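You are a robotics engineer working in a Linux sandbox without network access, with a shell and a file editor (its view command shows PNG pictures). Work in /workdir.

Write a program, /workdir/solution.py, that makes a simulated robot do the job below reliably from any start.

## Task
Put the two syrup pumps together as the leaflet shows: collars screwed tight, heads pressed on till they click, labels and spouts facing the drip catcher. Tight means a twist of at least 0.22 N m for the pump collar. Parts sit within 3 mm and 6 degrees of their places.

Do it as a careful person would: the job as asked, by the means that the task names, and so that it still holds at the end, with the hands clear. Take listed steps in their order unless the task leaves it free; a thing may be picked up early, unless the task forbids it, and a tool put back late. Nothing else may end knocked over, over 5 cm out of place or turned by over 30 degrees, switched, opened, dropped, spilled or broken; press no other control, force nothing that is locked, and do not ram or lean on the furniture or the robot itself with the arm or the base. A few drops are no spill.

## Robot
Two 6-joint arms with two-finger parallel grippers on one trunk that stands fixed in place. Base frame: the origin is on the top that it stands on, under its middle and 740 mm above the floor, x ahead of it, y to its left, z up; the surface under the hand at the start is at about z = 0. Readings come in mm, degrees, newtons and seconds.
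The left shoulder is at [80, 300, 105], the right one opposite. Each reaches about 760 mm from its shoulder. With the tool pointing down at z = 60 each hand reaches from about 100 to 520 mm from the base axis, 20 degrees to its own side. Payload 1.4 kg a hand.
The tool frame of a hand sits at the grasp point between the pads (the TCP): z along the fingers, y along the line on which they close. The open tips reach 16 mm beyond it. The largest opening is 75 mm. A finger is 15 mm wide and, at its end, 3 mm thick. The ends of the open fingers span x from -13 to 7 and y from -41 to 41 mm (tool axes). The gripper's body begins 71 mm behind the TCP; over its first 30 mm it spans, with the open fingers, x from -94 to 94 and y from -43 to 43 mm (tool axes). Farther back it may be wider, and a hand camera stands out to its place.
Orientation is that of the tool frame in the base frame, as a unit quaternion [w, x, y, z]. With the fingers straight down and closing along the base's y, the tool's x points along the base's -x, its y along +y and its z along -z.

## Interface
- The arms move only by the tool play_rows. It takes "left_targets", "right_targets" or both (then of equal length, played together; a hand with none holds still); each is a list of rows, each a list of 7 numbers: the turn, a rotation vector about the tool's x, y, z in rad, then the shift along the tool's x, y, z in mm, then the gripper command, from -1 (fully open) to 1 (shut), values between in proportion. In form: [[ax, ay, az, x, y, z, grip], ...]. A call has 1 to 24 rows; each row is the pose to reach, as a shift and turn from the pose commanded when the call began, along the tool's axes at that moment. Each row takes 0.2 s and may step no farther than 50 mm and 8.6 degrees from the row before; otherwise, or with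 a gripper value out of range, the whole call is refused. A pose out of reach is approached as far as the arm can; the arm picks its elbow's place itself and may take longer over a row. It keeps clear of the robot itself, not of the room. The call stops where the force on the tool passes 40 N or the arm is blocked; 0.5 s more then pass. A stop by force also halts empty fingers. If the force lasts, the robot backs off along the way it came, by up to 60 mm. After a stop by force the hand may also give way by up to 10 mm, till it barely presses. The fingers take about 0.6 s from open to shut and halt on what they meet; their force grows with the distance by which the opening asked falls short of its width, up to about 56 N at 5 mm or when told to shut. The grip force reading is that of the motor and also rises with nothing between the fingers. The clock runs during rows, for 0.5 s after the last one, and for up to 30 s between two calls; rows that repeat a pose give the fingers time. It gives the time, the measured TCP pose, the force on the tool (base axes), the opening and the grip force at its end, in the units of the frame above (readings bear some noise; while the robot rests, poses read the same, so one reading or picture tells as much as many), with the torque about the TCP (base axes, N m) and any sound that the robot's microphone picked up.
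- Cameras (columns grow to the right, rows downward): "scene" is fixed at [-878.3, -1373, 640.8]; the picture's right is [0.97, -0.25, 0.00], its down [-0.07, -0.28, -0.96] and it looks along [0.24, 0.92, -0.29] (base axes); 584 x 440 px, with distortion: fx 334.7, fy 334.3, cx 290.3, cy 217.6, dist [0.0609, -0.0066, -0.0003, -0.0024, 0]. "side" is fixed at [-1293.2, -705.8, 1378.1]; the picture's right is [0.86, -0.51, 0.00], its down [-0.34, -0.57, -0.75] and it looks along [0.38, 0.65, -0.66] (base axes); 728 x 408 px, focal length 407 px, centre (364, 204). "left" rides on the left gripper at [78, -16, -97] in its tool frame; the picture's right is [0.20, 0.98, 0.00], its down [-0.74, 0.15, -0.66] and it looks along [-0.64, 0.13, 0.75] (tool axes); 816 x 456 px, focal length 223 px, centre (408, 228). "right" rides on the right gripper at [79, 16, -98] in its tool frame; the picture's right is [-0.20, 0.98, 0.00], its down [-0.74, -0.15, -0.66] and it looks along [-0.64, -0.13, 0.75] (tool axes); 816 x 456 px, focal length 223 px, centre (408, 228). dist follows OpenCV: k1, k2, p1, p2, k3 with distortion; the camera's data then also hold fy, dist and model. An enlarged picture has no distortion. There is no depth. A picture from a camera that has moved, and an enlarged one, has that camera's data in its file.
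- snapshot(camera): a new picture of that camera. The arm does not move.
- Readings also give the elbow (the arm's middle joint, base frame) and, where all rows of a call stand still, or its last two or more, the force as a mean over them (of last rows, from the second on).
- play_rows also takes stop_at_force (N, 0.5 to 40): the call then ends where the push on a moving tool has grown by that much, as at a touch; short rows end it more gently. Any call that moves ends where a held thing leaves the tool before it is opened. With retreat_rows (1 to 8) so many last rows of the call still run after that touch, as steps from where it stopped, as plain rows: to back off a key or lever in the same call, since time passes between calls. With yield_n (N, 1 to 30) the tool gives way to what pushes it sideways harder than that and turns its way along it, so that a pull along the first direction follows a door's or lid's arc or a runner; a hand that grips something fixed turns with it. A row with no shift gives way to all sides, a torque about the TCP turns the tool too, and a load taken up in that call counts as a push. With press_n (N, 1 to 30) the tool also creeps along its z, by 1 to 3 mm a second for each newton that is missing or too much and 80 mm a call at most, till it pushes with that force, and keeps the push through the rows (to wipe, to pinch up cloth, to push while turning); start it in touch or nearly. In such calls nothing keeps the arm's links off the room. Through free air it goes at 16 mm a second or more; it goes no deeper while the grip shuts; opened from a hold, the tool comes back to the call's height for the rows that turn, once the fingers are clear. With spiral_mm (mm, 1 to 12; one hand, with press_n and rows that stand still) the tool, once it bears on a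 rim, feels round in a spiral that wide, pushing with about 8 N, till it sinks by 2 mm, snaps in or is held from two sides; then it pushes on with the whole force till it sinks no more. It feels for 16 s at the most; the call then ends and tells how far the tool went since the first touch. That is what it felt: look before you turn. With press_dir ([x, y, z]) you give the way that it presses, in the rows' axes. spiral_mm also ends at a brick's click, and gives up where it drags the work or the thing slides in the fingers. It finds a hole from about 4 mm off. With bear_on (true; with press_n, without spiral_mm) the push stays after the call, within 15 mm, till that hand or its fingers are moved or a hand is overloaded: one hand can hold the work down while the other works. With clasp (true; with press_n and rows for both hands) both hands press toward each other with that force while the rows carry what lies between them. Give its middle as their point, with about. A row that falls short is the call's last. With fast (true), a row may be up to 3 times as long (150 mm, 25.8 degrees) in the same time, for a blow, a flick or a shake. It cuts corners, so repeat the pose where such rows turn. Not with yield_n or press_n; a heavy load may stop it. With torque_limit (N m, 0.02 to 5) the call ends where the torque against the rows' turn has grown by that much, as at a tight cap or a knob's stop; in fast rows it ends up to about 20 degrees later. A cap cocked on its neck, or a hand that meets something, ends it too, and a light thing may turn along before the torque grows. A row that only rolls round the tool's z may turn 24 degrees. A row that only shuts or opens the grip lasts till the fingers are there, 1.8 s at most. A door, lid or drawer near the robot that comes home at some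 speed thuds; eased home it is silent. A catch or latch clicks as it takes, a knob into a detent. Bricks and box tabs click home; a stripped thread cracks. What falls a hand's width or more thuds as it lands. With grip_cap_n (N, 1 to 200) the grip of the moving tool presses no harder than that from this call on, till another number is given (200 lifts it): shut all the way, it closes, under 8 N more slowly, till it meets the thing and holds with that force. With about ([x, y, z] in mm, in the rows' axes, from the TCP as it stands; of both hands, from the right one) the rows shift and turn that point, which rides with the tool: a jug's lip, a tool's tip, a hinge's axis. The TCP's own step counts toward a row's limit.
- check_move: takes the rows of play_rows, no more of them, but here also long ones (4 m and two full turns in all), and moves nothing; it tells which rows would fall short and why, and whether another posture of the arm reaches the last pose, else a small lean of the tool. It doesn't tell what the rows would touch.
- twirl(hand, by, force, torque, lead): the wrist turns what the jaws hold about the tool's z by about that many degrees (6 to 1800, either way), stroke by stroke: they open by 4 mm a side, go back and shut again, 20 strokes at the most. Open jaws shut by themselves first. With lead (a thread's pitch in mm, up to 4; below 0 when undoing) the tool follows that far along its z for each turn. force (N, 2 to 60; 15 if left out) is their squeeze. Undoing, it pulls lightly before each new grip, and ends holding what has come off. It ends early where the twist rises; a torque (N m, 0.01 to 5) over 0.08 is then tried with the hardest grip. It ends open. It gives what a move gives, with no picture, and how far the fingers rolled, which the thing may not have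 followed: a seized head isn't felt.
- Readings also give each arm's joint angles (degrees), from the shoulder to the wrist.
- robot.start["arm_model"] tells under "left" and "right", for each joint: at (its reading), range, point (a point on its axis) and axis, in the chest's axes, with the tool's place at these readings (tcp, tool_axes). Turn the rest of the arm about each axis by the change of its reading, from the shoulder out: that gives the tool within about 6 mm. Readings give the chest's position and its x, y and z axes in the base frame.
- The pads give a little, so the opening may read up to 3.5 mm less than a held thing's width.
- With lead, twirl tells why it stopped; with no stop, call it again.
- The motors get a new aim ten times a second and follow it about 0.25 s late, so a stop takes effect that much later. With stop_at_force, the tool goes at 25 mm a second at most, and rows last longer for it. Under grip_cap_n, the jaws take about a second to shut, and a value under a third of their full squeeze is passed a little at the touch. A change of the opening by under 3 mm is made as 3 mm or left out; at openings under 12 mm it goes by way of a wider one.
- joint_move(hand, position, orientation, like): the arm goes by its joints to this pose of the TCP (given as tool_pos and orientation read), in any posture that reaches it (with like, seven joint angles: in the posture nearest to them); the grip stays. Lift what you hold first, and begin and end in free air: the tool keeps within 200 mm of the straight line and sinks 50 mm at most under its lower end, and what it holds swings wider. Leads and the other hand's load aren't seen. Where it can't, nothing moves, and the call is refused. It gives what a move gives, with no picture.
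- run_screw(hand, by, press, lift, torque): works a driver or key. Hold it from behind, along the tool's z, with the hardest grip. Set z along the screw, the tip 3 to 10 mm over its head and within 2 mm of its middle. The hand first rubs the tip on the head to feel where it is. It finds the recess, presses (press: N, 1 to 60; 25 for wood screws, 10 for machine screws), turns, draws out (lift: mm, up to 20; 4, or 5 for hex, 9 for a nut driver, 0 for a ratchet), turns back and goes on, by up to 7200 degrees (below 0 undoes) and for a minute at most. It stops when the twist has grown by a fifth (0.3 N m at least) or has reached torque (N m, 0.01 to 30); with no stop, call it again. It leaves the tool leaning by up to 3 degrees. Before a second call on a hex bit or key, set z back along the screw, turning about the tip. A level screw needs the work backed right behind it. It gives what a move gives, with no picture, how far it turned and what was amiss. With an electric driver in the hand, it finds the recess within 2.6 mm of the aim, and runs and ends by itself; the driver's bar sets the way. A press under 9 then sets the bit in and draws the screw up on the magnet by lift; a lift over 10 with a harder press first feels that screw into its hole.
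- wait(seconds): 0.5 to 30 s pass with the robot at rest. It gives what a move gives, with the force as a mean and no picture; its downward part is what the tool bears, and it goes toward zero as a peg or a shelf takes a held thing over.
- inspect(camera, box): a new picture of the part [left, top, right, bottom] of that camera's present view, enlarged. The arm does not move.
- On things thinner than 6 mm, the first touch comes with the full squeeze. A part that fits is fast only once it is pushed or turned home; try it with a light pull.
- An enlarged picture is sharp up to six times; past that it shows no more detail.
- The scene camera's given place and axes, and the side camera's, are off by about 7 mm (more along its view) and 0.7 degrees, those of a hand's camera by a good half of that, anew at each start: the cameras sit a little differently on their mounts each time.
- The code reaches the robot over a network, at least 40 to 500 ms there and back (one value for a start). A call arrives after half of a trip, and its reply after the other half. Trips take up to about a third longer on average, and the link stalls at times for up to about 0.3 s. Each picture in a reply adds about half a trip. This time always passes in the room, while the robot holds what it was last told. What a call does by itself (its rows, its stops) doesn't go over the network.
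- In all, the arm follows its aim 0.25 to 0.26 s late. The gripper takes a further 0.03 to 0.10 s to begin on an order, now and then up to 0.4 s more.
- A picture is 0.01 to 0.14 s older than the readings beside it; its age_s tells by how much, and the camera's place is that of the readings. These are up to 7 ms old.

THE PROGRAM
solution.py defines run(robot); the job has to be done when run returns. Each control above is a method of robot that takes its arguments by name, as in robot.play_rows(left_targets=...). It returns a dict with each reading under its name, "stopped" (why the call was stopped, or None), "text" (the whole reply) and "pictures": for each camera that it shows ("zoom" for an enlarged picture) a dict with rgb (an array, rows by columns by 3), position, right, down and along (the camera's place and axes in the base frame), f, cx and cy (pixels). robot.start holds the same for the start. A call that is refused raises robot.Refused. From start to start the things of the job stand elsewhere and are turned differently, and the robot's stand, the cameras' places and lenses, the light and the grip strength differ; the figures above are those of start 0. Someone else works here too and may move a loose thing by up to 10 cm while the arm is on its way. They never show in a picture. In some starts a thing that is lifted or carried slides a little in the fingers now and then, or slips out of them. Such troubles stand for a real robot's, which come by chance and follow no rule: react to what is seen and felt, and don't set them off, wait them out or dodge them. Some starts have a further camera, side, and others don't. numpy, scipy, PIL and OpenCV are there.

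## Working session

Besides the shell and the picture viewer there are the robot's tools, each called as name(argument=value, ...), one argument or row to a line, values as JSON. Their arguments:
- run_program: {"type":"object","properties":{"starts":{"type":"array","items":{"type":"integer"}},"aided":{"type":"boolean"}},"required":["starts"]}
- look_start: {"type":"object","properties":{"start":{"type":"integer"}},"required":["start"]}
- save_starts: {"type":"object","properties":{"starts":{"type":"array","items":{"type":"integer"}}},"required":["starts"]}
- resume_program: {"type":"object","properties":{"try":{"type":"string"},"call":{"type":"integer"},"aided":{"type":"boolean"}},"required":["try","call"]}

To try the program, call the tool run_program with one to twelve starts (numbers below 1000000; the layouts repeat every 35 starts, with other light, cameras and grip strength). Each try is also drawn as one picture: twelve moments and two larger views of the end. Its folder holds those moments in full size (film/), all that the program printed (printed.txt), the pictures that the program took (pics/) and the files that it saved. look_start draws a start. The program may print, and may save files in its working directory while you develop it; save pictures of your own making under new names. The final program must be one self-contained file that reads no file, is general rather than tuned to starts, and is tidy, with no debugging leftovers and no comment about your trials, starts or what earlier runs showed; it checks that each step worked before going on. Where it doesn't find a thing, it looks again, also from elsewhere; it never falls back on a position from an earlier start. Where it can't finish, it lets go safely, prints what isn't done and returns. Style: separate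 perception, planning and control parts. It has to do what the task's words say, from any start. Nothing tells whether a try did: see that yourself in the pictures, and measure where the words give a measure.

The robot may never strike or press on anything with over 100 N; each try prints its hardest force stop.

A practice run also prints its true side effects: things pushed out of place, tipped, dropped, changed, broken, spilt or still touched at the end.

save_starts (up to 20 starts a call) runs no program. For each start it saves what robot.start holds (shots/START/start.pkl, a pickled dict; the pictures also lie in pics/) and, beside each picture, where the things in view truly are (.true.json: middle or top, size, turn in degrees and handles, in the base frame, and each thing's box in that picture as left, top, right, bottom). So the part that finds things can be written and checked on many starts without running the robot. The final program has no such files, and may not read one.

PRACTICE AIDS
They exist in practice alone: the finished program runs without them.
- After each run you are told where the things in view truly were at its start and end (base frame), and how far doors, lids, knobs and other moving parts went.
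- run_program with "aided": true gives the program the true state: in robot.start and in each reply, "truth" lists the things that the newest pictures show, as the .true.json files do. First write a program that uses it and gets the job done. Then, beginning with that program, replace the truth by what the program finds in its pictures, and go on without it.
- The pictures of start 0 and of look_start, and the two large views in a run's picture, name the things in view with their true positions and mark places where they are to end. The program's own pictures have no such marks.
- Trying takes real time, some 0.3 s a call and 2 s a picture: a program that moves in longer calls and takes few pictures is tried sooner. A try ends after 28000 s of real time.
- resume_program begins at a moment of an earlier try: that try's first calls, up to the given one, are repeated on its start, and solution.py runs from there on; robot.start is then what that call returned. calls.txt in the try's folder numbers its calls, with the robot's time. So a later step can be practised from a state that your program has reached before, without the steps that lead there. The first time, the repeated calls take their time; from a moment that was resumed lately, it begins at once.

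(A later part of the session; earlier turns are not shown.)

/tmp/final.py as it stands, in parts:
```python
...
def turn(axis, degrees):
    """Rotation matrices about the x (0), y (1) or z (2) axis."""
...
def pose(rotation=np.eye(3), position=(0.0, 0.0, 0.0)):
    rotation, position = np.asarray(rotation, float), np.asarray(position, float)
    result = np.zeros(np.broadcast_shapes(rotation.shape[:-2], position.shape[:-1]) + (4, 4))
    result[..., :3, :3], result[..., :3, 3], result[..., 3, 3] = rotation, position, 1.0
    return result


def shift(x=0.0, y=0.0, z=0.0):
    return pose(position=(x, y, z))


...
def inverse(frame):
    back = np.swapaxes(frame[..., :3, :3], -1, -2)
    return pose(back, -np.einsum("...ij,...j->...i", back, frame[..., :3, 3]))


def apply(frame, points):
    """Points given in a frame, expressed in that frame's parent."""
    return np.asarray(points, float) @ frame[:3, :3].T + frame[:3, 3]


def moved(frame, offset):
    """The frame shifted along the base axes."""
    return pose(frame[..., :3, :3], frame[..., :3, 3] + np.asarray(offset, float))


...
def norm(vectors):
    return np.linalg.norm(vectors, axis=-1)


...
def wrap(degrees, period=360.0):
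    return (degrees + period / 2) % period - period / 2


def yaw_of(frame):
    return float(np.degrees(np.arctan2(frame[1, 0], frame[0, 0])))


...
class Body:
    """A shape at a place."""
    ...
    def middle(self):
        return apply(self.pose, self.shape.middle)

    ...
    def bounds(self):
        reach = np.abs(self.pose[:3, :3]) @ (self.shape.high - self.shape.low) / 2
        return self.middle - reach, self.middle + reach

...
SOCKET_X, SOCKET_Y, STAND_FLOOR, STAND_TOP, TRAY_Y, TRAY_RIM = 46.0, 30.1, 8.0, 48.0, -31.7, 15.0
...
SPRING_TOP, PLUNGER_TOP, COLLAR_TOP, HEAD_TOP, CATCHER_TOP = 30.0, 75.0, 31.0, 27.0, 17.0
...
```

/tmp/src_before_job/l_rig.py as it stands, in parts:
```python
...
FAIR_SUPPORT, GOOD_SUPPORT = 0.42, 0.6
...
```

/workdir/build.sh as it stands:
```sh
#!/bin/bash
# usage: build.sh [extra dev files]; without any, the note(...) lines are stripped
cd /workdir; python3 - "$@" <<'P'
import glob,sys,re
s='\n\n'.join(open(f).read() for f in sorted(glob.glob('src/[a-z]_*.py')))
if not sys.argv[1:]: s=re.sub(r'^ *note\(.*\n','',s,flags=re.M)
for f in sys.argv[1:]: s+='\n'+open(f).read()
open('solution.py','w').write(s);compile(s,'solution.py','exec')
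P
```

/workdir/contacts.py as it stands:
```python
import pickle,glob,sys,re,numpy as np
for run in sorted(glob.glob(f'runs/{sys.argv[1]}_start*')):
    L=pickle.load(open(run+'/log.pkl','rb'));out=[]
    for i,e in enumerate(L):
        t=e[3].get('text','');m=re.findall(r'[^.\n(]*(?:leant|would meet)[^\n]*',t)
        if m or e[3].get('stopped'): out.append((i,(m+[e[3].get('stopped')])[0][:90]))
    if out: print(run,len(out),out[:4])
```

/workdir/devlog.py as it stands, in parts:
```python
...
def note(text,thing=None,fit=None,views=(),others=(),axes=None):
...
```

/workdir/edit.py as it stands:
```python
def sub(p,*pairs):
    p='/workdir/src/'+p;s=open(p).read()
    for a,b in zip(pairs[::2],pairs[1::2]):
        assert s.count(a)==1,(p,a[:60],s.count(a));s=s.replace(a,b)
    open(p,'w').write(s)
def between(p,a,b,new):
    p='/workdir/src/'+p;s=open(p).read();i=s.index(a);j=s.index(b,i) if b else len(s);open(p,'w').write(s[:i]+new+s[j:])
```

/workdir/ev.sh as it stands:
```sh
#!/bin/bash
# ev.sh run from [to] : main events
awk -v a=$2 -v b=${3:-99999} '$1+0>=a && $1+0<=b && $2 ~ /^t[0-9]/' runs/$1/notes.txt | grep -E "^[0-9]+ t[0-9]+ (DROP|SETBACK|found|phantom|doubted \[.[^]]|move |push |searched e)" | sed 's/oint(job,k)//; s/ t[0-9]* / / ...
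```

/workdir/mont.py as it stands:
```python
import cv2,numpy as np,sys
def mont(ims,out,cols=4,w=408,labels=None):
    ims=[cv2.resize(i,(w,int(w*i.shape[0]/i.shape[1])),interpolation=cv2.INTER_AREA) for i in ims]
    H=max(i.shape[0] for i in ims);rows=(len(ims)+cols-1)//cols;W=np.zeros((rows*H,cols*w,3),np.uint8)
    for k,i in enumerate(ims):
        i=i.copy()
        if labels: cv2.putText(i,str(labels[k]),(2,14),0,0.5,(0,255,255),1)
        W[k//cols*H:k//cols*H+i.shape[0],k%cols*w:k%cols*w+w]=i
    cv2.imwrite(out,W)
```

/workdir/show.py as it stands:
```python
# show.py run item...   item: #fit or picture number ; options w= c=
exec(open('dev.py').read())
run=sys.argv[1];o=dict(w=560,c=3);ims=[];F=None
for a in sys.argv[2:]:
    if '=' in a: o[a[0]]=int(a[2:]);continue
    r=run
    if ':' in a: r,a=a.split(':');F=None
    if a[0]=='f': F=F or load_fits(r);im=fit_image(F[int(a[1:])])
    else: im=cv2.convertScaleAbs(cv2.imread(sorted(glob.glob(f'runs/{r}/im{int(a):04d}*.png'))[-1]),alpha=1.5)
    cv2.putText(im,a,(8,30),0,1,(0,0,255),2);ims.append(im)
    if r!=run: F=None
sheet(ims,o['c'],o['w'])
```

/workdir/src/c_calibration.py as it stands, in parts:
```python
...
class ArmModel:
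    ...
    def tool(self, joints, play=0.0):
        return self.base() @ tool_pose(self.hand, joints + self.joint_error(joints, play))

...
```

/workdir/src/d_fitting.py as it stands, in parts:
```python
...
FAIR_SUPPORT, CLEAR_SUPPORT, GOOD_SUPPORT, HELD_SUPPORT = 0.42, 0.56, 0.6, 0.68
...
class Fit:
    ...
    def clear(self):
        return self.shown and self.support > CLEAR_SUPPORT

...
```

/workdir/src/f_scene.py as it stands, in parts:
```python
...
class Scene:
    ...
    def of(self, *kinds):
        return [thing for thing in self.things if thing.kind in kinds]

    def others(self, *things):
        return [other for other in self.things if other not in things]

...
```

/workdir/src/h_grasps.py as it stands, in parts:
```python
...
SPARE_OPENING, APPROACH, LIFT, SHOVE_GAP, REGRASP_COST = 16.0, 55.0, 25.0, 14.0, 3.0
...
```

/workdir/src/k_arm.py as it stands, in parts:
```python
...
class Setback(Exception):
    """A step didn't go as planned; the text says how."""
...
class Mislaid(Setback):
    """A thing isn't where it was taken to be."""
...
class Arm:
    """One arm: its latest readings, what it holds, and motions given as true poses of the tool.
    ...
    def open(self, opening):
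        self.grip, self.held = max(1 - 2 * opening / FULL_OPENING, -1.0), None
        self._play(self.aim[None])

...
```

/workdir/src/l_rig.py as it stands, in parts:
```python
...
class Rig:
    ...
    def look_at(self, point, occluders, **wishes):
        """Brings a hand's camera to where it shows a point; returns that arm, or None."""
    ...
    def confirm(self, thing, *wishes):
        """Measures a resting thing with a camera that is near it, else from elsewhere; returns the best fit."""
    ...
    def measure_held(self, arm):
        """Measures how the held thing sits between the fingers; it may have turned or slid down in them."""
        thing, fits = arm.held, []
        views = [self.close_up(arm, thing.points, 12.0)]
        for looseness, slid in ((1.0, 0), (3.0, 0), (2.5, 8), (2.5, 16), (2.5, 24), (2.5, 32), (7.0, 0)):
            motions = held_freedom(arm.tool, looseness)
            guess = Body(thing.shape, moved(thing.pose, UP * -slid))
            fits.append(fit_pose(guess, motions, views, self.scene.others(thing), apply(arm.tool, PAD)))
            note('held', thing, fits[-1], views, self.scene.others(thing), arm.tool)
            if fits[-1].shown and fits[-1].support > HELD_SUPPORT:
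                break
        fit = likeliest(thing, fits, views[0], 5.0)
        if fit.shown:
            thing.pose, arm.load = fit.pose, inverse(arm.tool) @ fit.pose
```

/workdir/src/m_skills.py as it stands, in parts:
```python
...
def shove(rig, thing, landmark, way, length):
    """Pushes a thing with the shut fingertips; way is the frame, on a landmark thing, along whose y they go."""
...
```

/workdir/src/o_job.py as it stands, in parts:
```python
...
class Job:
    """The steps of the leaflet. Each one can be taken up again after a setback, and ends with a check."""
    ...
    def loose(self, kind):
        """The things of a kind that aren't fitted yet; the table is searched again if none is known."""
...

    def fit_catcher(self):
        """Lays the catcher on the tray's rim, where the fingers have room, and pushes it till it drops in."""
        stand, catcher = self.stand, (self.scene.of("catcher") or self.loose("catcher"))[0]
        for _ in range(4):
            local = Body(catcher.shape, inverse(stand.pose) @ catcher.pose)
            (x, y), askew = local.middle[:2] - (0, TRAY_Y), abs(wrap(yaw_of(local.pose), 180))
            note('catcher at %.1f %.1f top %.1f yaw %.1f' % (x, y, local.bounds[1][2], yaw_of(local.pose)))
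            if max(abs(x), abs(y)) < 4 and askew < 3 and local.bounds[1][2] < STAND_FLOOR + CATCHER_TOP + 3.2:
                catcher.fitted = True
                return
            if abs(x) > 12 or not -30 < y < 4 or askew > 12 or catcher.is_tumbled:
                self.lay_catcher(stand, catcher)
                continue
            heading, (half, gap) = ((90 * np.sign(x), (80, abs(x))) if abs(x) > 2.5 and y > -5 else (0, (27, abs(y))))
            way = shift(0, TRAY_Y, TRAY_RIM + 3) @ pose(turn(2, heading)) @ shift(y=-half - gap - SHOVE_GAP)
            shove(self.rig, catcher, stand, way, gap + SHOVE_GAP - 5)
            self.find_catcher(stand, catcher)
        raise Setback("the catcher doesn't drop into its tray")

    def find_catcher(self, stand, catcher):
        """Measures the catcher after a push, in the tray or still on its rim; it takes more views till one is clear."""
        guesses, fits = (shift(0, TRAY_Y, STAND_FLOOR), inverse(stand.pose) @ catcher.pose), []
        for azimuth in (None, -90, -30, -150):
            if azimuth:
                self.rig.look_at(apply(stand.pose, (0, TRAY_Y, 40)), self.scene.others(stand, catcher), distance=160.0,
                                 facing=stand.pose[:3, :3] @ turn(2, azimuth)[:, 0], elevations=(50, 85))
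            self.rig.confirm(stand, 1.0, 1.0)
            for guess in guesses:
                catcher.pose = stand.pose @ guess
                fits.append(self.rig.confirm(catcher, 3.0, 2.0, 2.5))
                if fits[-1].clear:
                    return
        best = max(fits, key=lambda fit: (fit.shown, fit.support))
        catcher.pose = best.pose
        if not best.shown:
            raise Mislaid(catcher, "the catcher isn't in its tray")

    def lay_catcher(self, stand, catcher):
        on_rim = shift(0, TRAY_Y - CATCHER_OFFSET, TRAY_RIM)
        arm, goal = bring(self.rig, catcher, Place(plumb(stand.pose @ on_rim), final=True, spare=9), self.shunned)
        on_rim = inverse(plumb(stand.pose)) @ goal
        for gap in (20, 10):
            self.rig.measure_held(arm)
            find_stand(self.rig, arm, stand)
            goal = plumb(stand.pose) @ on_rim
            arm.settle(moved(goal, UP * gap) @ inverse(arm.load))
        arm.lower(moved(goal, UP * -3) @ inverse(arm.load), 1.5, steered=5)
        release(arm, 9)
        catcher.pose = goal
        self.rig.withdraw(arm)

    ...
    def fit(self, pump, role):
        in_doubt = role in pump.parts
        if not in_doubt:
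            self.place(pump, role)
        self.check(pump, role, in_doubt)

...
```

```bash
cd /workdir; for s in 117 124 141 143; do echo == $s; grep -n -B3 -A0 "SETBACK\|RIVAL" runs/036_start$s/notes.txt | cut -c1-150 | head -24; done; grep -c "draw in" runs/036_*/notes.txt; python3 - <<'E'
import json,glob
for f in glob.glob('/workdir/shots/18/pics/*.true.json'):
    for t in json.load(open(f))['things']:
        if 'divider' in t['name']: print(f[-20:],t['name'],t.get('centre'),t.get('turn'),t.get('yaw'))
E
OMP_NUM_THREADS=1 python3 edge.py 036; OMP_NUM_THREADS=1 python3 contacts.py 036 | tail -20
```

```text
== 117
== 124
66-94 t206   shove 33 at [ -1.3 -62.   25.9] strain [ 0.3  0.1 -0.6]
67-98 t211 #14 measure stand s0.74 n161 d[-0.2  0.1  0.8  1.7 -1.2 -0.4] at [416.8 103.   -0.1]
68-99 t211 #15 measure catcher s0.66 n211 d[-1.3 -0.3  0.2 -2.7  2.2 -2. ] at [382.4 106.6   5.9]
69:99 t211 #16 RIVAL catcher s0.76 n253 d[ -2.2   1.2  -0.   -1.9 -17.4   3.7] at [383.   87.   11.6]
--
97-131 t270 #20 measure catcher s0.53 n163 d[  0.    0.9  -3.7  25.7 -22.4  -1.4] at [384.6 131.1  10.3]
98-132 t270 #21 measure catcher s0.52 n176 d[ 0.1 -0.1  0.2 -0.2 -1.1 -0. ] at [384.5 130.   10.3]
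99-132 t270 #22 measure catcher s0.50 n168 d[ 0.1 -0.6  0.3  0.5 -1.6 -0.8] at [385.3 129.6   9.6]
100:132 t270 #23 RIVAL catcher s0.60 n213 d[  1.7  -0.3   2.8   0.1 -19.   -1. ] at [384.8 112.3   9.3]
101:132 t270 SETBACK there is no way to bring the catcher to its place                 ~^^
== 141
27-43 t115 #0 measure catcher s0.78 n192 d[ 0.1 -0.  -0.1  0.5 -0.9 -0.3] at [285.7 -79.3  -0.3]
28-46 t119 #1 measure catcher s0.13 n191 d[-0.  -0.1 -0.  -0.2  0.2  0.1] at [285.6 -79.1  -0.2]
29-46 t119 #2 measure catcher s0.21 n192 d[ 0.4 -0.3  0.5 -0.5 -4.3 -0.4] at [285.3 -83.6  -0.7]
30:46 t119 #3 RIVAL catcher s0.31 n297 d[ -0.2   0.2   2.1  81.6 -18.7  -0.1] at [367.3 -98.   -0.4]
31:46 t119 SETBACK the catcher isn't where it was, Place(plumb(stand.pose @ on_rim), final=True, spare=9), self.shunned)
--
204-332 t538 #50 measure barrel s0.78 n159 d[ 0.1 -0.2  0.  -0.2 -0.3 -0.1] at [ 225.4 -102.4    5.7]
205-334 t542 gripped 30.9 of 32.4 miss 1.9
206-336 t544 #51 held barrel s0.79 n139 d[ 0.   0.1 -0.  -0.3  0.1 -0.1] at [ 224.8 -103.1   26. ]
207:337 t546 SETBACK the barrel slipped out of the fingers~~~~^^^^^^^^^^^^^^^^^^^^^^^^^^^^^^^^^^^
== 143
808-1075 t1458 SOUND heard: thud
809-1076 t1458 #198 measure head s0.08 n187 d[ 0.   0.   0.   2.8 -0.1  1.6] at [ 217.5 -250.6    2.1]
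810-1076 t1458 #199 measure head s0.09 n188 d[ 0.1 -0.3 -2.3  3.4  2.1  2.5] at [ 218.1 -249.3    3.2]
811:1076 t1458 SETBACK the head isn't where it was~~~^^^^^^^^^^^^
runs/036_start117/notes.txt:5
runs/036_start124/notes.txt:6
runs/036_start141/notes.txt:7
runs/036_start142/notes.txt:7
runs/036_start143/notes.txt:7
runs/036_start144/notes.txt:6
runs/036_start145/notes.txt:10
runs/036_start146/notes.txt:9
runs/036_start88/notes.txt:3
runs/036_start89/notes.txt:6
117 edge y 550.0 extent [ 120. -272.  520.  482.] min gap 79 z 23, rows<100: 7 | near 156 z 30 rows<100: 0
124 edge y 550.0 extent [ 120. -220.  520.  497.] min gap 19 z 21, rows<100: 11 | near 113 z 21 rows<100: 0
143 edge y 450.0 extent [ 120. -249.  520.  332.] min gap 131 z 39, rows<100: 0 | near 142 z 35 rows<100: 0
144 edge y 850.0 extent [120.   0. 520. 736.] min gap 102 z 27, rows<100: 0 | near 87 z 32 rows<100: 6
145 edge y 650.0 extent [120. -95. 520. 594.] min gap 56 z 45, rows<100: 9 | near 121 z 35 rows<100: 0
t88 edge y 550.0 extent [ 120. -370.  520.  499.] min gap 56 z 36, rows<100: 9 | near 167 z 36 rows<100: 0
t89 edge y 550.0 extent [ 120. -222.  520.  498.] min gap 19 z 19, rows<100: 11 | near 112 z 27 rows<100: 0
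runs/036_start141 1 [(337, 'stopped in row 5 (right hand): the held thing left the tool; the commanded pose is now the')]
runs/036_start142 1 [(293, 'stopped in row 6 (right hand): the held thing left the tool; the commanded pose is now the')]
runs/036_start145 1 [(373, 'stopped in row 5 (right hand): the held thing left the tool; the commanded pose is now the')]
```

```bash
cd /workdir && sed -n 24,135p runs/036_start124/notes.txt | cut -c1-160; echo; sed -n 800,825p runs/036_start143/notes.txt | cut -c1-160
```

```text
40 t90 STEP 1 put the drip catcher in its tray
40 t90 catcher at 55.9 -263.7 top 17.0 yaw -164.6
40 t90 move catcher left tilt 10 final True
43 t127 #0 measure catcher s0.80 n191 d[ 0.2  0.1  0.   0.6 -0.9  0.6] at [116.4  66.5   0.6]
46 t131 #1 measure catcher s0.76 n191 d[-0.1  0.1  0.   0.  -0.4  0.2] at [116.4  66.1   0.8]
50 t139 gripped 53.6 of 53.2 miss 1.3
52 t141 #2 held catcher s0.70 n181 d[ 0.4 -0.1  0.  -0.3  0.5 -0. ] at [116.5  67.3  20.7]
52 t141 draw in [ 68.3 -47.9   0. ] of [83.4  0.   0. ] rise 10
55 t147 #3 held catcher s0.68 n181 d[ 0.   0.   0.   0.2 -0.3 -0. ] at [361.5 109.6  38.7]
56 t147 #4 measure stand s0.74 n152 d[-0.3 -0.1 -0.1  0.4 -0.7  0.1] at [414.4 104.4   0.1]
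59 t151 #5 held catcher s0.66 n182 d[-0.1  1.4  0.1  1.1  0.4  0.4] at [363.6 109.   34.1]
59 t151 #6 held catcher s0.67 n182 d[-0.1  1.4  0.1  1.2  0.4  0.4] at [363.6 109.   34.1]
59 t151 #7 held catcher s0.61 n182 d[-0.3 -0.4  0.3 -1.4  0.3  4.8] at [363.3 105.5  30.2]
59 t151 #8 held catcher s0.55 n183 d[ 0.  -0.8  0.3 -1.8 -0.3 11.8] at [362.6 103.8  23.4]
59 t151 #9 held catcher s0.44 n169 d[ 0.7 -0.3  0.3  8.1 -1.9 25.3] at [361.5 111.5   8.3]
59 t151 #10 held catcher s0.42 n214 d[ 1.9 -6.3 -0.7  1.8 -3.2 30.8] at [359.5 103.6   4.1]
59 t151 #11 held catcher s0.72 n277 d[ 5.4  0.  -0.9  9.6 -0.1 -3.4] at [362.8 117.8  36.4]
60 t151 #12 measure stand s0.77 n131 d[-0.1 -0.   0.   0.4 -0.  -0.3] at [414.7 104.3  -0.2]
64 t158   lower left 11.0 asked 9.3 push 0.0 side [-0.  -0.2] strain [-0.1 -0.   1.2]
65 t160   lower left 8.5 asked 6.3 push 0.0 side [-0.4 -0.3] strain [-0.1  0.   0.7]
66 t161   lower left 6.5 asked 3.3 push 0.0 side [-0.7 -0.3] strain [ 0.1 -0.   0.1]
67 t163   lower left 6.4 asked 1.0 push 0.0 side [-0.6 -0. ] strain [ 0.4 -0.2 -1.3]
68 t164   lower left 6.4 asked 3.9 push 1.5 side [-0.8 -0.2] strain [ 0.1 -0.  -1.3]
71 t169 catcher at 0.2 -19.0 top 32.0 yaw 180.0
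74 t172 #13 measure stand s0.72 n174 d[ 0.  -0.   0.   0.3 -0.   0.5] at [415.1 104.3   0.3]
77 t182   lower left 25.3 asked 23.1 push 0.0 side [-0.3  0.1] strain [ 0.3  0.  -1. ]
78 t183   lower left 21.6 asked 18.1 push 0.0 side [ 0.5 -0.6] strain [ 0.3  0.1 -1.8]
79 t184   lower left 16.7 asked 14.1 push 0.0 side [ 0.3 -0.6] strain [ 0.2  0.1 -1.5]
80 t186   lower left 11.3 asked 9.2 push 0.0 side [-0.3 -0.4] strain [ 0.2  0.1 -1.3]
81 t187   lower left 5.7 asked 4.2 push 0.0 side [-0.4  0.2] strain [ 0.1  0.1 -1.3]
82 t189   lower left 1.9 asked -0.8 push 0.0 side [ 0.1 -0.2] strain [ 0.1  0.1 -1.8]
83 t190   lower left -0.5 asked -2.7 push 0.0 side [-0.  -0.4] strain [ 0.1  0.  -1.6]
84 t192   shove 3 at [ -0.5 -90.4  25.9] strain [ 0.  -0.  -0.7]
85 t193   shove 6 at [ -1.7 -87.4  25.5] strain [-0.1 -0.1 -0.4]
86 t195   shove 9 at [ -1.6 -83.3  25.9] strain [-0.3 -0.  -0.4]
87 t196   shove 12 at [ -1.2 -81.1  26.1] strain [-0.  -0.1 -0.7]
88 t198   shove 15 at [ -1.9 -79.   25.8] strain [ 0.2  0.  -0.3]
89 t199   shove 18 at [ -2.  -76.7  26. ] strain [ 0.2  0.1 -0.5]
90 t200   shove 21 at [ -1.9 -73.6  25.7] strain [ 0.2 -0.  -0.3]
91 t202   shove 24 at [ -1.5 -70.4  25.4] strain [ 0.2 -0.  -0.2]
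92 t203   shove 27 at [ -1.6 -65.9  25.9] strain [ 0.1  0.1 -0.1]
93 t205   shove 30 at [ -1.5 -63.8  25.5] strain [ 0.1  0.2 -0.2]
94 t206   shove 33 at [ -1.3 -62.   25.9] strain [ 0.3  0.1 -0.6]
98 t211 #14 measure stand s0.74 n161 d[-0.2  0.1  0.8  1.7 -1.2 -0.4] at [416.8 103.   -0.1]
99 t211 #15 measure catcher s0.66 n211 d[-1.3 -0.3  0.2 -2.7  2.2 -2. ] at [382.4 106.6   5.9]
99 t211 #16 RIVAL catcher s0.76 n253 d[ -2.2   1.2  -0.   -1.9 -17.4   3.7] at [383.   87.   11.6]
99 t211 catcher at 17.5 -1.0 top 31.5 yaw -0.0
100 t211 #17 measure catcher s0.75 n210 d[ 0.1  0.  -0.   0.   0.  -0.1] at [383.   87.   11.5]
100 t211 push catcher along [-0.3  0.9  0. ] by 70
103 t223 #18 measure catcher s0.66 n214 d[ 0.1  0.1  0.2 -0.   0.7  0.2] at [383.   87.7  11.7]
106 t233   lower left 17.3 asked 18.8 push 0.0 side [0.5 0.5] strain [-0.   0.1 -0. ]
107 t234   lower left 15.8 asked 13.8 push 0.0 side [ 2.5 -1.3] strain [ 0.2 -0.  -0.7]
108 t236   lower left 10.8 asked 8.8 push 0.0 side [ 0.5 -0.3] strain [ 0.2 -0.1 -0.8]
109 t238   lower left 5.3 asked 3.8 push 0.0 side [-0.1 -0.5] strain [ 0.  -0.  -0.6]
110 t239   lower left 3.2 asked -1.2 push 0.0 side [ 0.2 -0.9] strain [ 0.4 -0.3 -1.7]
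111 t240   lower left 1.1 asked -4.3 push 0.0 side [ 1.1 -1.6] strain [ 0.2 -0.2 -1.7]
112 t242   lower left -0.6 asked -5.8 push 0.0 side [ 1.4 -1.4] strain [-0.1  0.  -1.3]
113 t243   shove 3 at [88.7 36.9  7.7] strain [-1.   0.7  1.4]
114 t245   shove 6 at [86.3 36.8  8. ] strain [-0.9  0.6  1.7]
115 t246   shove 9 at [81.1 33.6  8. ] strain [-0.7  0.4  0.9]
116 t248   shove 12 at [78.8 32.4  8. ] strain [-0.7  0.6  1. ]
117 t249   shove 15 at [77.7 31.5  8.4] strain [-0.7  0.8  1.2]
118 t250   shove 18 at [75.9 30.8 10.4] strain [-0.7  0.9  0.6]
119 t252   shove 21 at [75.1 30.5 11.2] strain [-0.8  1.   0.7]
120 t253   shove 24 at [73.5 28.9 10.5] strain [-0.7  1.4  1.2]
121 t255   shove 27 at [73.1 28.5 10.7] strain [-0.9  2.   1.6]
122 t256   shove 30 at [70.8 27.  12.6] strain [-0.6  1.9  0.8]
123 t258   shove 33 at [70.2 26.7 13.5] strain [-0.8  2.4  0.9]
124 t259   shove 36 at [70.1 26.7 13.5] strain [-1.2  2.9  1.6]
125 t261   shove 39 at [70.2 26.7 15. ] strain [-1.2  3.4  1.7]
126 t262   shove 42 at [69.7 26.5 17.7] strain [-1.2  3.5  1. ]
127 t264   shove 45 at [69.5 26.4 18.2] strain [-1.6  4.   1.5]
131 t270 #19 measure catcher s0.34 n186 d[ 0.1 -0.1 -1.9  6.5 -3.7  2.4] at [365.6 149.8  14.1]
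131 t270 #20 measure catcher s0.53 n163 d[  0.    0.9  -3.7  25.7 -22.4  -1.4] at [384.6 131.1  10.3]
132 t270 #21 measure catcher s0.52 n176 d[ 0.1 -0.1  0.2 -0.2 -1.1 -0. ] at [384.5 130.   10.3]
132 t270 #22 measure catcher s0.50 n168 d[ 0.1 -0.6  0.3  0.5 -1.6 -0.8] at [385.3 129.6   9.6]
132 t270 #23 RIVAL catcher s0.60 n213 d[  1.7  -0.3   2.8   0.1 -19.   -1. ] at [384.8 112.3   9.3]
132 t270 SETBACK there is no way to bring the catcher to its place                 ~^^
  File "solution.py", line 2872, in fit_catcher
    self.lay_catcher(stand, catcher)
    ~~~~~~~~~~~~~~~~^^^^^^^^^^^^^^^^
  File "solution.py", line 2900, in lay_catcher
    arm, goal = bring(self.rig, catcher, Place(plumb(stand.pose @ on_rim), final=True, spare=9), self.shunned)
                ~~~~~^^^^^^^^^^^^^^^^^^^^^^^^^^^^^^^^^^^^^^^^^^^^^^^^^^^^^^^^^^^^^^^^^^^^^^^^^^^^^^^^^^^^^^^^^
  File "solution.py", line 2596, in bring
    push_free(rig, thing)
    ~~~~~~~~~^^^^^^^^^^^^
  File "solution.py", line 2565, in push_free
    raise Setback(f"there is no way to bring the {thing.kind} to its place")
<run_path>.Setback: there is no way to bring the catcher to its place

133 t275 STEP 1 put the drip catcher in its tray
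133 t275 catcher at -7.7 -0.4 top 27.2 yaw -0.6
136 t279 #24 measure stand s0.78 n209 d[ 0.4  0.   0.1 -0.6  0.3 -0. ] at [416.1 103.5  -0.1]
139 t288   lower left 23.5 asked 20.7 push 0.0 side [ 2.2 -0.4] strain [ 0.4  0.  -1.1]
140 t290   lower left 17.1 asked 16.0 push 0.0 side [0.  0.9] strain [ 0.2  0.1 -0.4]
141 t291   lower left 12.5 asked 11.0 push 0.0 side [0. 1.] strain [ 0.2  0.1 -0.7]
142 t293   lower left 7.5 asked 6.0 push 0.0 side [0.8 0.8] strain [ 0.2  0.2 -0.5]
143 t294   lower left 2.1 asked 1.0 push 0.0 side [0.3 0.2] strain [ 0.   0.1 -0.2]
144 t295   lower left 0.2 asked -1.1 push 0.0 side [-0.1 -0.1] strain [ 0.1 -0.1 -0.4]
145 t297   shove 3 at [-98.2 -32.7  29.1] strain [-0.1  0.   0. ]
146 t298   shove 6 at [-95.5 -33.3  29.2] strain [-0.1  0.1 -0.3]
147 t300   shove 9 at [-92.3 -34.   28.2] strain [-0.2  0.2  0.1]
148 t301   shove 12 at [-89.7 -33.7  27.7] strain [-0.3  0.1  0.6]
149 t303   shove 15 at [-87.2 -33.2  27.7] strain [-0.3  0.2  0.6]
150 t304   shove 18 at [-83.8 -32.8  27.9] strain [-0.3  0.1  0.7]
154 t309 #25 measure stand s0.78 n178 d[ 0.1 -0.1 -0.   0.1 -0.2  0.3] at [416.2 103.4   0.2]
155 t309 #26 measure catcher s0.69 n216 d[0.2 1.3 0.1 1.1 0.6 0. ] at [385.5 105.5   8.2]
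155 t309 catcher at -0.7 1.1 top 25.3 yaw 0.1
155 t309 CHECKPOINT 1
155 t309 STEP 2 fit the brown jar
155 t309 move brown jar right tilt 70 final False

1065 t1437   turn 10.5 got 9.2 strain [ 0.2 -0.  -7.7] T 0.42 rise 0.36
1066 t1438   turn 12.0 got 10.9 strain [ 0.2  0.  -7.8] T 0.55 rise 0.49
1070 t1443 #196 measure collar s0.79 n168 d[-0.3  0.1 -0.   0.2  0.  -0.2] at [416.1 -78.5 130.7]
1071 t1443 #197 measure honey jar s0.62 n92 d[ 0.1 -0.  -1.8  0.7 -0.3 -0. ] at [416.  -78.3   7.5]
1071 t1443 tight at 123.2 jar -2.1
1071 t1443 CHECKPOINT 13
1071 t1443 STEP 14 fit the head of the brown jar
1071 t1443 move head left tilt 40 final True
1075 t1458 SOUND heard: thud
1076 t1458 #198 measure head s0.08 n187 d[ 0.   0.   0.   2.8 -0.1  1.6] at [ 217.5 -250.6    2.1]
1076 t1458 #199 measure head s0.09 n188 d[ 0.1 -0.3 -2.3  3.4  2.1  2.5] at [ 218.1 -249.3    3.2]
1076 t1458 SETBACK the head isn't where it was~~~^^^^^^^^^^^^
  File "solution.py", line 2944, in place
    arm, goal = bring(self.rig, thing, fitting.place(seat), self.shunned)
                ~~~~~^^^^^^^^^^^^^^^^^^^^^^^^^^^^^^^^^^^^^^^^^^^^^^^^^^^^
  File "solution.py", line 2599, in bring
    arm = take(rig, thing, move)
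  File "solution.py", line 2449, in take
    arm = approach(rig, thing, move)
  File "solution.py", line 2441, in approach
    require_at(thing, planned, fit.shown if vouched else fit.clear)
    ~~~~~~~~~~^^^^^^^^^^^^^^^^^^^^^^^^^^^^^^^^^^^^^^^^^^^^^^^^^^^^^
  File "solution.py", line 2430, in require_at
    raise Mislaid(thing, f"the {thing.kind} isn't where it was")
<run_path>.Mislaid: the head isn't where it was
```

```bash
cd /workdir && grep -A1 "thud" runs/036_*/notes.txt runs/035_*/notes.txt runs/027_*/notes.txt | cut -c1-130 | head -50; sed -n 826,850p runs/036_start143/notes.txt | cut -c1-160; OMP_NUM_THREADS=1 python3 show.py 036_start124 f3 f5 f11 f15 f16 f23 w=640 c=3
```

```text
runs/036_start143/notes.txt:1075 t1458 SOUND heard: thud
runs/036_start143/notes.txt-1076 t1458 #198 measure head s0.08 n187 d[ 0.   0.   0.   2.8 -0.1  1.6] at [ 217.5 -250.6    2.1]
--
runs/035_start124/notes.txt:347 t611 SOUND heard: thud
runs/035_start124/notes.txt-357 t626 doubted []
1086 t1481 doubted []
1086 t1481 found head s0.97 lean 179 at [ 221.8 -166.7   13.8]
1088 t1505 #200 measure head s0.73 n205 d[ 0.6 -0.6  0.3 -1.6 -0.1  0. ] at [ 242.3 -166.2   27.2]
1088 t1505 searched around [ 192.7 -249.3]: missing []
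1088 t1505 STEP 14 fit the head of the brown jar
1088 t1505 move head right tilt 180 final False
1091 t1526 #201 measure head s0.71 n203 d[ 0.3 -0.1  0.   0.4  1.6 -0.8] at [ 242.6 -164.6   26.4]
1094 t1529 #202 measure head s0.71 n195 d[-0.1  0.1  0.1  0.1  0.1  0.3] at [ 242.7 -164.4   26.7]
1096 t1532 gripped 16.4 of 18.0 miss 1.5
1098 t1534 #203 held head s0.77 n146 d[-0.   0.1  0.6 -0.7  0.1 -0.2] at [ 242.6 -163.8   48.7]
1098 t1534 draw in [ 0. 65.  0.] of [ 0. 65.  0.] rise 10
1101 t1541 #204 held head s0.71 n145 d[ 0.2 -0.  -0.  -0.   0.2 -0.3] at [254.4  77.3 201.8]
1104 t1546 #205 measure head s0.72 n175 d[-0.1 -0.1  0.  -0.1  0.2  0.3] at [254.3  77.5 202.1]
1107 t1549 #206 measure head s0.74 n174 d[-0.  -0.1 -0.2 -0.5 -0.3 -0.1] at [253.8  77.1 202.1]
1110 t1554 gripped 26.5 of 28.0 miss 1.1
1113 t1557 #207 held head s0.72 n158 d[ 0.2  0.   0.   0.2  0.5 -0.1] at [253.4  77.2 202.1]
1117 t1568 #208 held head s0.78 n158 d[-0.1 -0.2 -0.2 -0.5  0.2 -0. ] at [419.2  13.  211.8]
1118 t1568 #209 measure brown jar s0.69 n77 d[ 0.1  0.   0.4 -0.1 -0.2 -0.6] at [420.   14.8   5.8]
1119 t1568 #210 measure collar s0.78 n183 d[-0.  -0.  -0.  -0.3  0.   0.3] at [419.7  14.6 129.2]
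1120 t1568 #211 measure plunger s0.70 n104 d[-0.3  0.2  0.   0.2  1.   0.1] at [419.8  15.4 120.4]
1127 t1576 #212 held head s0.76 n158 d[-0.  -0.  -0.  -0.2 -0.1  0. ] at [419.8  15.1 207.3]
1128 t1576 #213 measure brown jar s0.72 n78 d[ 0.1 -0.1  0.2  0.2 -0.3  0.3] at [420.2  14.6   6.1]
1129 t1576 #214 measure collar s0.79 n180 d[-0.1  0.1  0.  -0.3  0.   0.2] at [419.7  14.5 129.4]
1130 t1576 #215 measure plunger s0.77 n82 d[-0.4  0.1 -0.   0.2  1.  -0.1] at [419.9  15.2 120.3]
1134 t1581 over head [  0.1  -0.   -0.2  -0.7  -0.3 196. ]
```

View /workdir/pics/a.png

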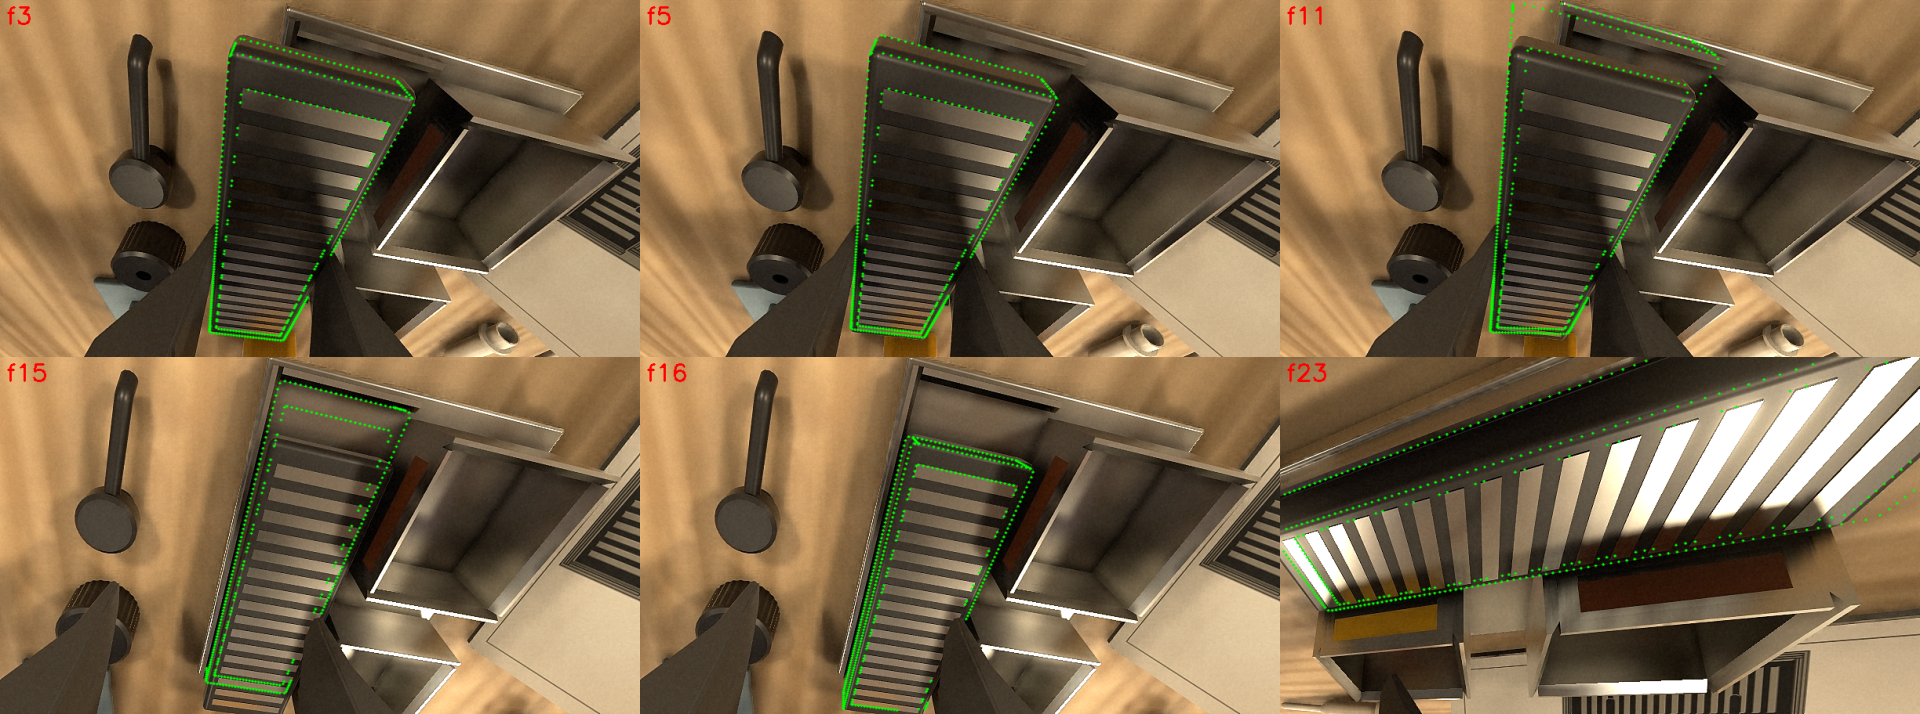

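```bash
cd /workdir && ./ev.sh 036_start143 1068 1080 | cut -c1-220; ls runs/036_start143/film; OMP_NUM_THREADS=1 python3 show.py 036_start143 f198 f200 $(ls runs/036_start143/im10[78]* | sed 's/.*im\(....\).*/\1/' | sort -u | awk '$1>1076 && $1<1087') w=640 c=3
```

```text
1071 move head left tilt 40 final True
1076 SETBACK the head isn't where it was~~~^^^^^^^^^^^^
00_0s.png
01_55s.png
02_124s.png
03_195s.png
04_304s.png
05_419s.png
06_640s.png
07_833s.png
08_1025s.png
09_1261s.png
10_1473s.png
11_1731s.png
```

View /workdir/pics/a.png

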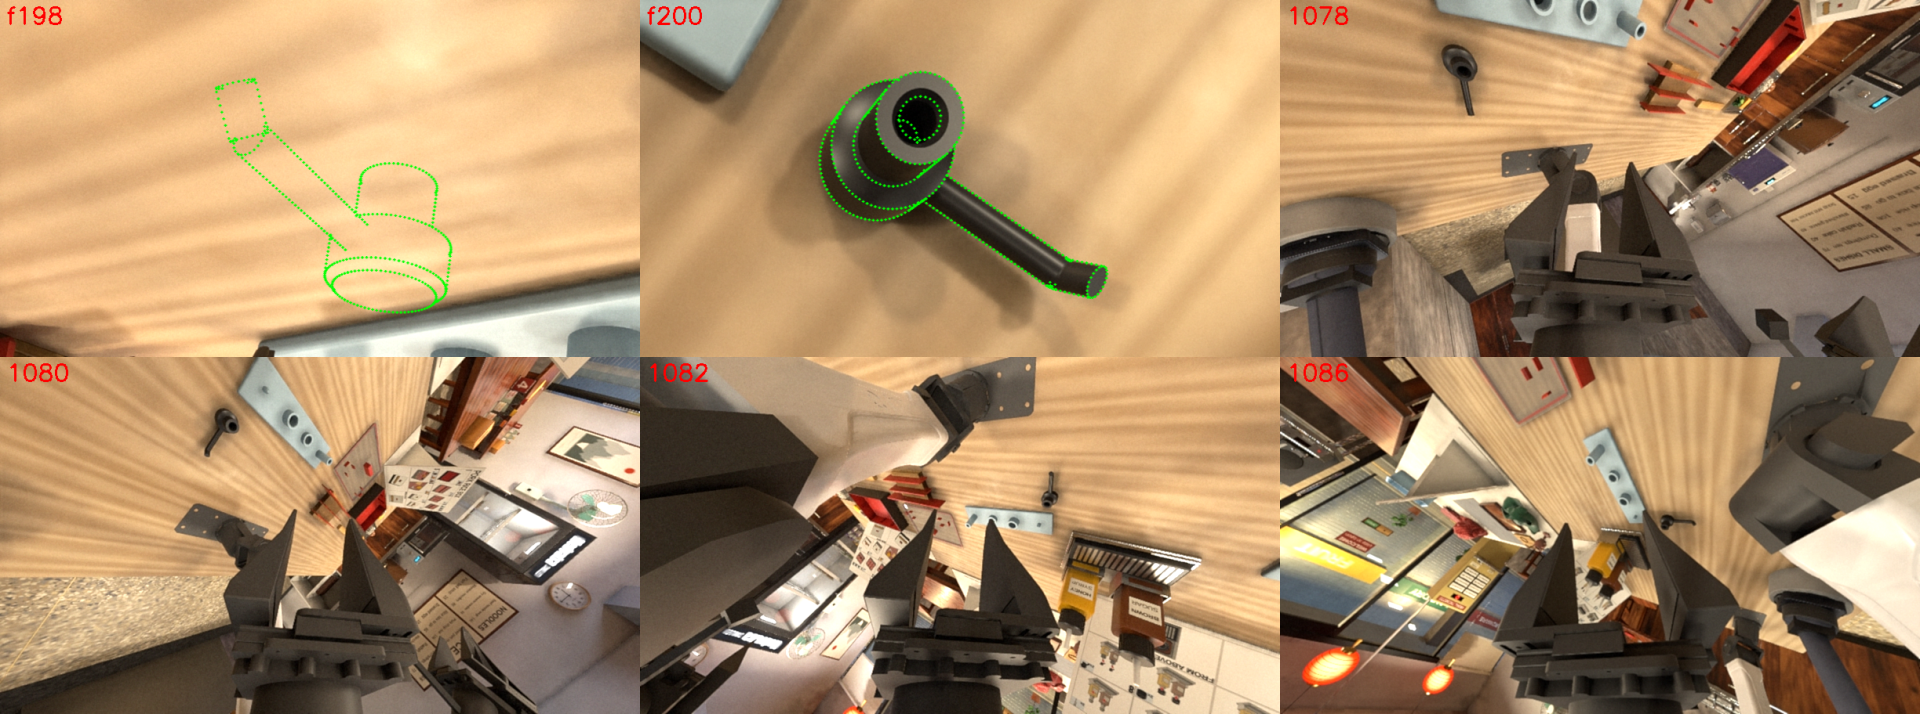

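```bash
cd /workdir && cat > t3.py <<'E'
exec(open('dev.py').read())
L=pickle.load(open('runs/036_start143/log.pkl','rb'));prev=None
for n,name,kw,r in L[1066:1078]:
    if name=='play_rows' and prev:
        h='left' if 'left_targets' in kw else 'right';rows=np.array(kw[h+'_targets'])
        w,x,y,z=prev[h+'_orientation'];P=Rotation.from_quat([x,y,z,w]).apply(rows[:,3:6])+prev[h+'_tool_pos']
        print(n,h,len(rows),r['time'],r.get('heard'),P[::max(len(P)//4,1)].round().tolist(),r[h+'_tool_pos'],r[h+'_wrist_force'])
    if 'left_orientation' in r: prev=r
E
python3 t3.py
```

```text
1067 right 6 1440.0 None [[406.0, -82.0, 157.0], [408.0, -80.0, 164.0], [410.0, -77.0, 171.0], [412.0, -75.0, 178.0], [414.0, -73.0, 185.0], [414.0, -73.0, 185.0]] [404.8, -83.8, 152.0] [1.0, 0.4, 2.0]
1068 right 1 1441.0 None [[405.0, -84.0, 152.0]] [404.4, -83.6, 151.8] [0.7, -0.3, 0.1]
1069 right 7 1443.0 None [[403.0, -91.0, 160.0], [400.0, -99.0, 167.0], [398.0, -107.0, 174.0], [396.0, -115.0, 182.0], [394.0, -123.0, 189.0], [394.0, -123.0, 189.0], [394.0, -123.0, 189.0]] [393.6, -123.7, 184.6] [0.0, 1.2, -0.9]
1072 right 19 1449.5 None [[405.0, -152.0, 197.0], [424.0, -272.0, 262.0], [393.0, -380.0, 330.0], [322.0, -459.0, 396.0], [227.0, -496.0, 459.0]] [226.1, -500.1, 454.6] [0.8, 0.3, 0.4]
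1073 left 1 1450.5 None [[229.0, 499.0, 457.0]] [228.3, 498.4, 457.7] [0.1, 0.8, -3.3]
1074 left 16 1454.5 None [[263.0, 491.0, 451.0], [380.0, 420.0, 413.0], [452.0, 304.0, 371.0], [472.0, 170.0, 327.0]] [452.6, 69.6, 292.7] [-0.8, 0.8, -0.1]
1075 left 15 1458.1 thud [[441.0, 38.0, 281.0], [390.0, -50.0, 246.0], [321.0, -124.0, 210.0], [254.0, -175.0, 145.0], [180.0, -206.0, 73.0]] [185.7, -207.7, 75.7] [0.2, 3.8, 0.1]
1077 left 18 1462.8 None [[188.0, -204.0, 88.0], [204.0, -196.0, 125.0], [222.0, -196.0, 162.0], [245.0, -201.0, 174.0], [256.0, -210.0, 186.0]] [255.9, -210.8, 183.5] [0.7, -0.7, 1.0]
```

```bash
cd /workdir && python3 - <<'E'
from edit import *
between('o_job.py','    def fit_catcher(self):','    def lay_catcher(self','''    def fit_catcher(self):
        """Lays the catcher on the tray's rim, where the fingers have room, and pushes it till it drops in."""
        stand, catcher = self.stand, (self.scene.of("catcher") or self.loose("catcher"))[0]
        for _ in range(5):
            local = Body(catcher.shape, inverse(stand.pose) @ catcher.pose)
            (x, y), askew = local.middle[:2] - (0, TRAY_Y), abs(wrap(yaw_of(local.pose), 180))
            note('catcher at %.1f %.1f top %.1f yaw %.1f' % (x, y, local.bounds[1][2], yaw_of(local.pose)))
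            if max(abs(x), abs(y)) < 4 and askew < 3 and local.bounds[1][2] < STAND_FLOOR + CATCHER_TOP + 3.2:
                catcher.fitted = True
                return
            if abs(x) > 65 or not -30 < y < 4 or askew > 12 or catcher.is_tumbled:
                self.lay_catcher(stand, catcher)
                continue
            heading, half, gap = (90 * np.sign(x), 80, abs(x)) if abs(x) > 2.5 and y > -5 else (0, 27, abs(y))
            way = shift(x, TRAY_Y + y, TRAY_RIM + 3) @ pose(turn(2, heading)) @ shift(y=-half - SHOVE_GAP)
            shove(self.rig, catcher, stand, way, gap + SHOVE_GAP - 5)
            self.find_catcher(stand, catcher)
        raise Setback("the catcher doesn't drop into its tray")

    def find_catcher(self, stand, catcher):
        """Measures the catcher from the front, in the tray or still on its rim, in more views till one is clear."""
        guesses, fits = (shift(0, TRAY_Y, STAND_FLOOR), inverse(stand.pose) @ catcher.pose), []
        for azimuth in (-90, -45, -135):
            self.rig.look_at(apply(stand.pose, (0, TRAY_Y, 35)), self.scene.others(stand, catcher), distance=150.0,
                             facing=stand.pose[:3, :3] @ turn(2, azimuth)[:, 0], elevations=(35, 65))
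            self.rig.confirm(stand, 2.0)
            for guess in guesses:
                catcher.pose = stand.pose @ guess
                fits.append(self.rig.confirm(catcher, 3.0, 2.0, 2.5))
            best = max(fits, key=lambda fit: (fit.shown, fit.support))
            catcher.pose = best.pose
            if best.clear:
                break
        if not best.shown:
            raise Mislaid(catcher, "the catcher isn't in its tray")

''')
sub('l_rig.py','''        thing, fits = arm.held, []
''','''        thing, fits = arm.held, []
        enough = GOOD_SUPPORT if thing.kind == "catcher" else HELD_SUPPORT
''','fits[-1].support > HELD_SUPPORT:','fits[-1].support > enough:')
E
cat > exp19.py <<'E'
LAST=1
_lay=Job.lay_catcher;_cnt=[0]
_settle=Arm.settle;_lower=Arm.lower
def lay(self,stand,catcher):
    _cnt[0]+=1
    if _cnt[0]>1: return _lay(self,stand,catcher)
    k=int(abs(stand.pose[0,3])*1000)%7;off=stand.pose[:3,0]*[0,7,-10,17,-30,45,-6][k];note('OFFSET %s'%[0,7,-10,17,-30,45,-6][k])
    def settle(arm,tool,*a,**kw):
        near=arm.held is not None and norm((tool@arm.load-stand.pose)[:2,3])<80
        return _settle(arm,moved(tool,off*near),*a,**kw)
    def lower(arm,tool,*a,**kw):
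        near=arm.held is not None and norm((tool@arm.load-stand.pose)[:2,3])<80
        return _lower(arm,moved(tool,off*near),*a,**kw)
    Arm.settle,Arm.lower=settle,lower
    try: _lay(self,stand,catcher)
    finally: Arm.settle,Arm.lower=_settle,_lower
Job.lay_catcher=lay
E
./build.sh devlog.py exp19.py
```

```text
(no output)
```

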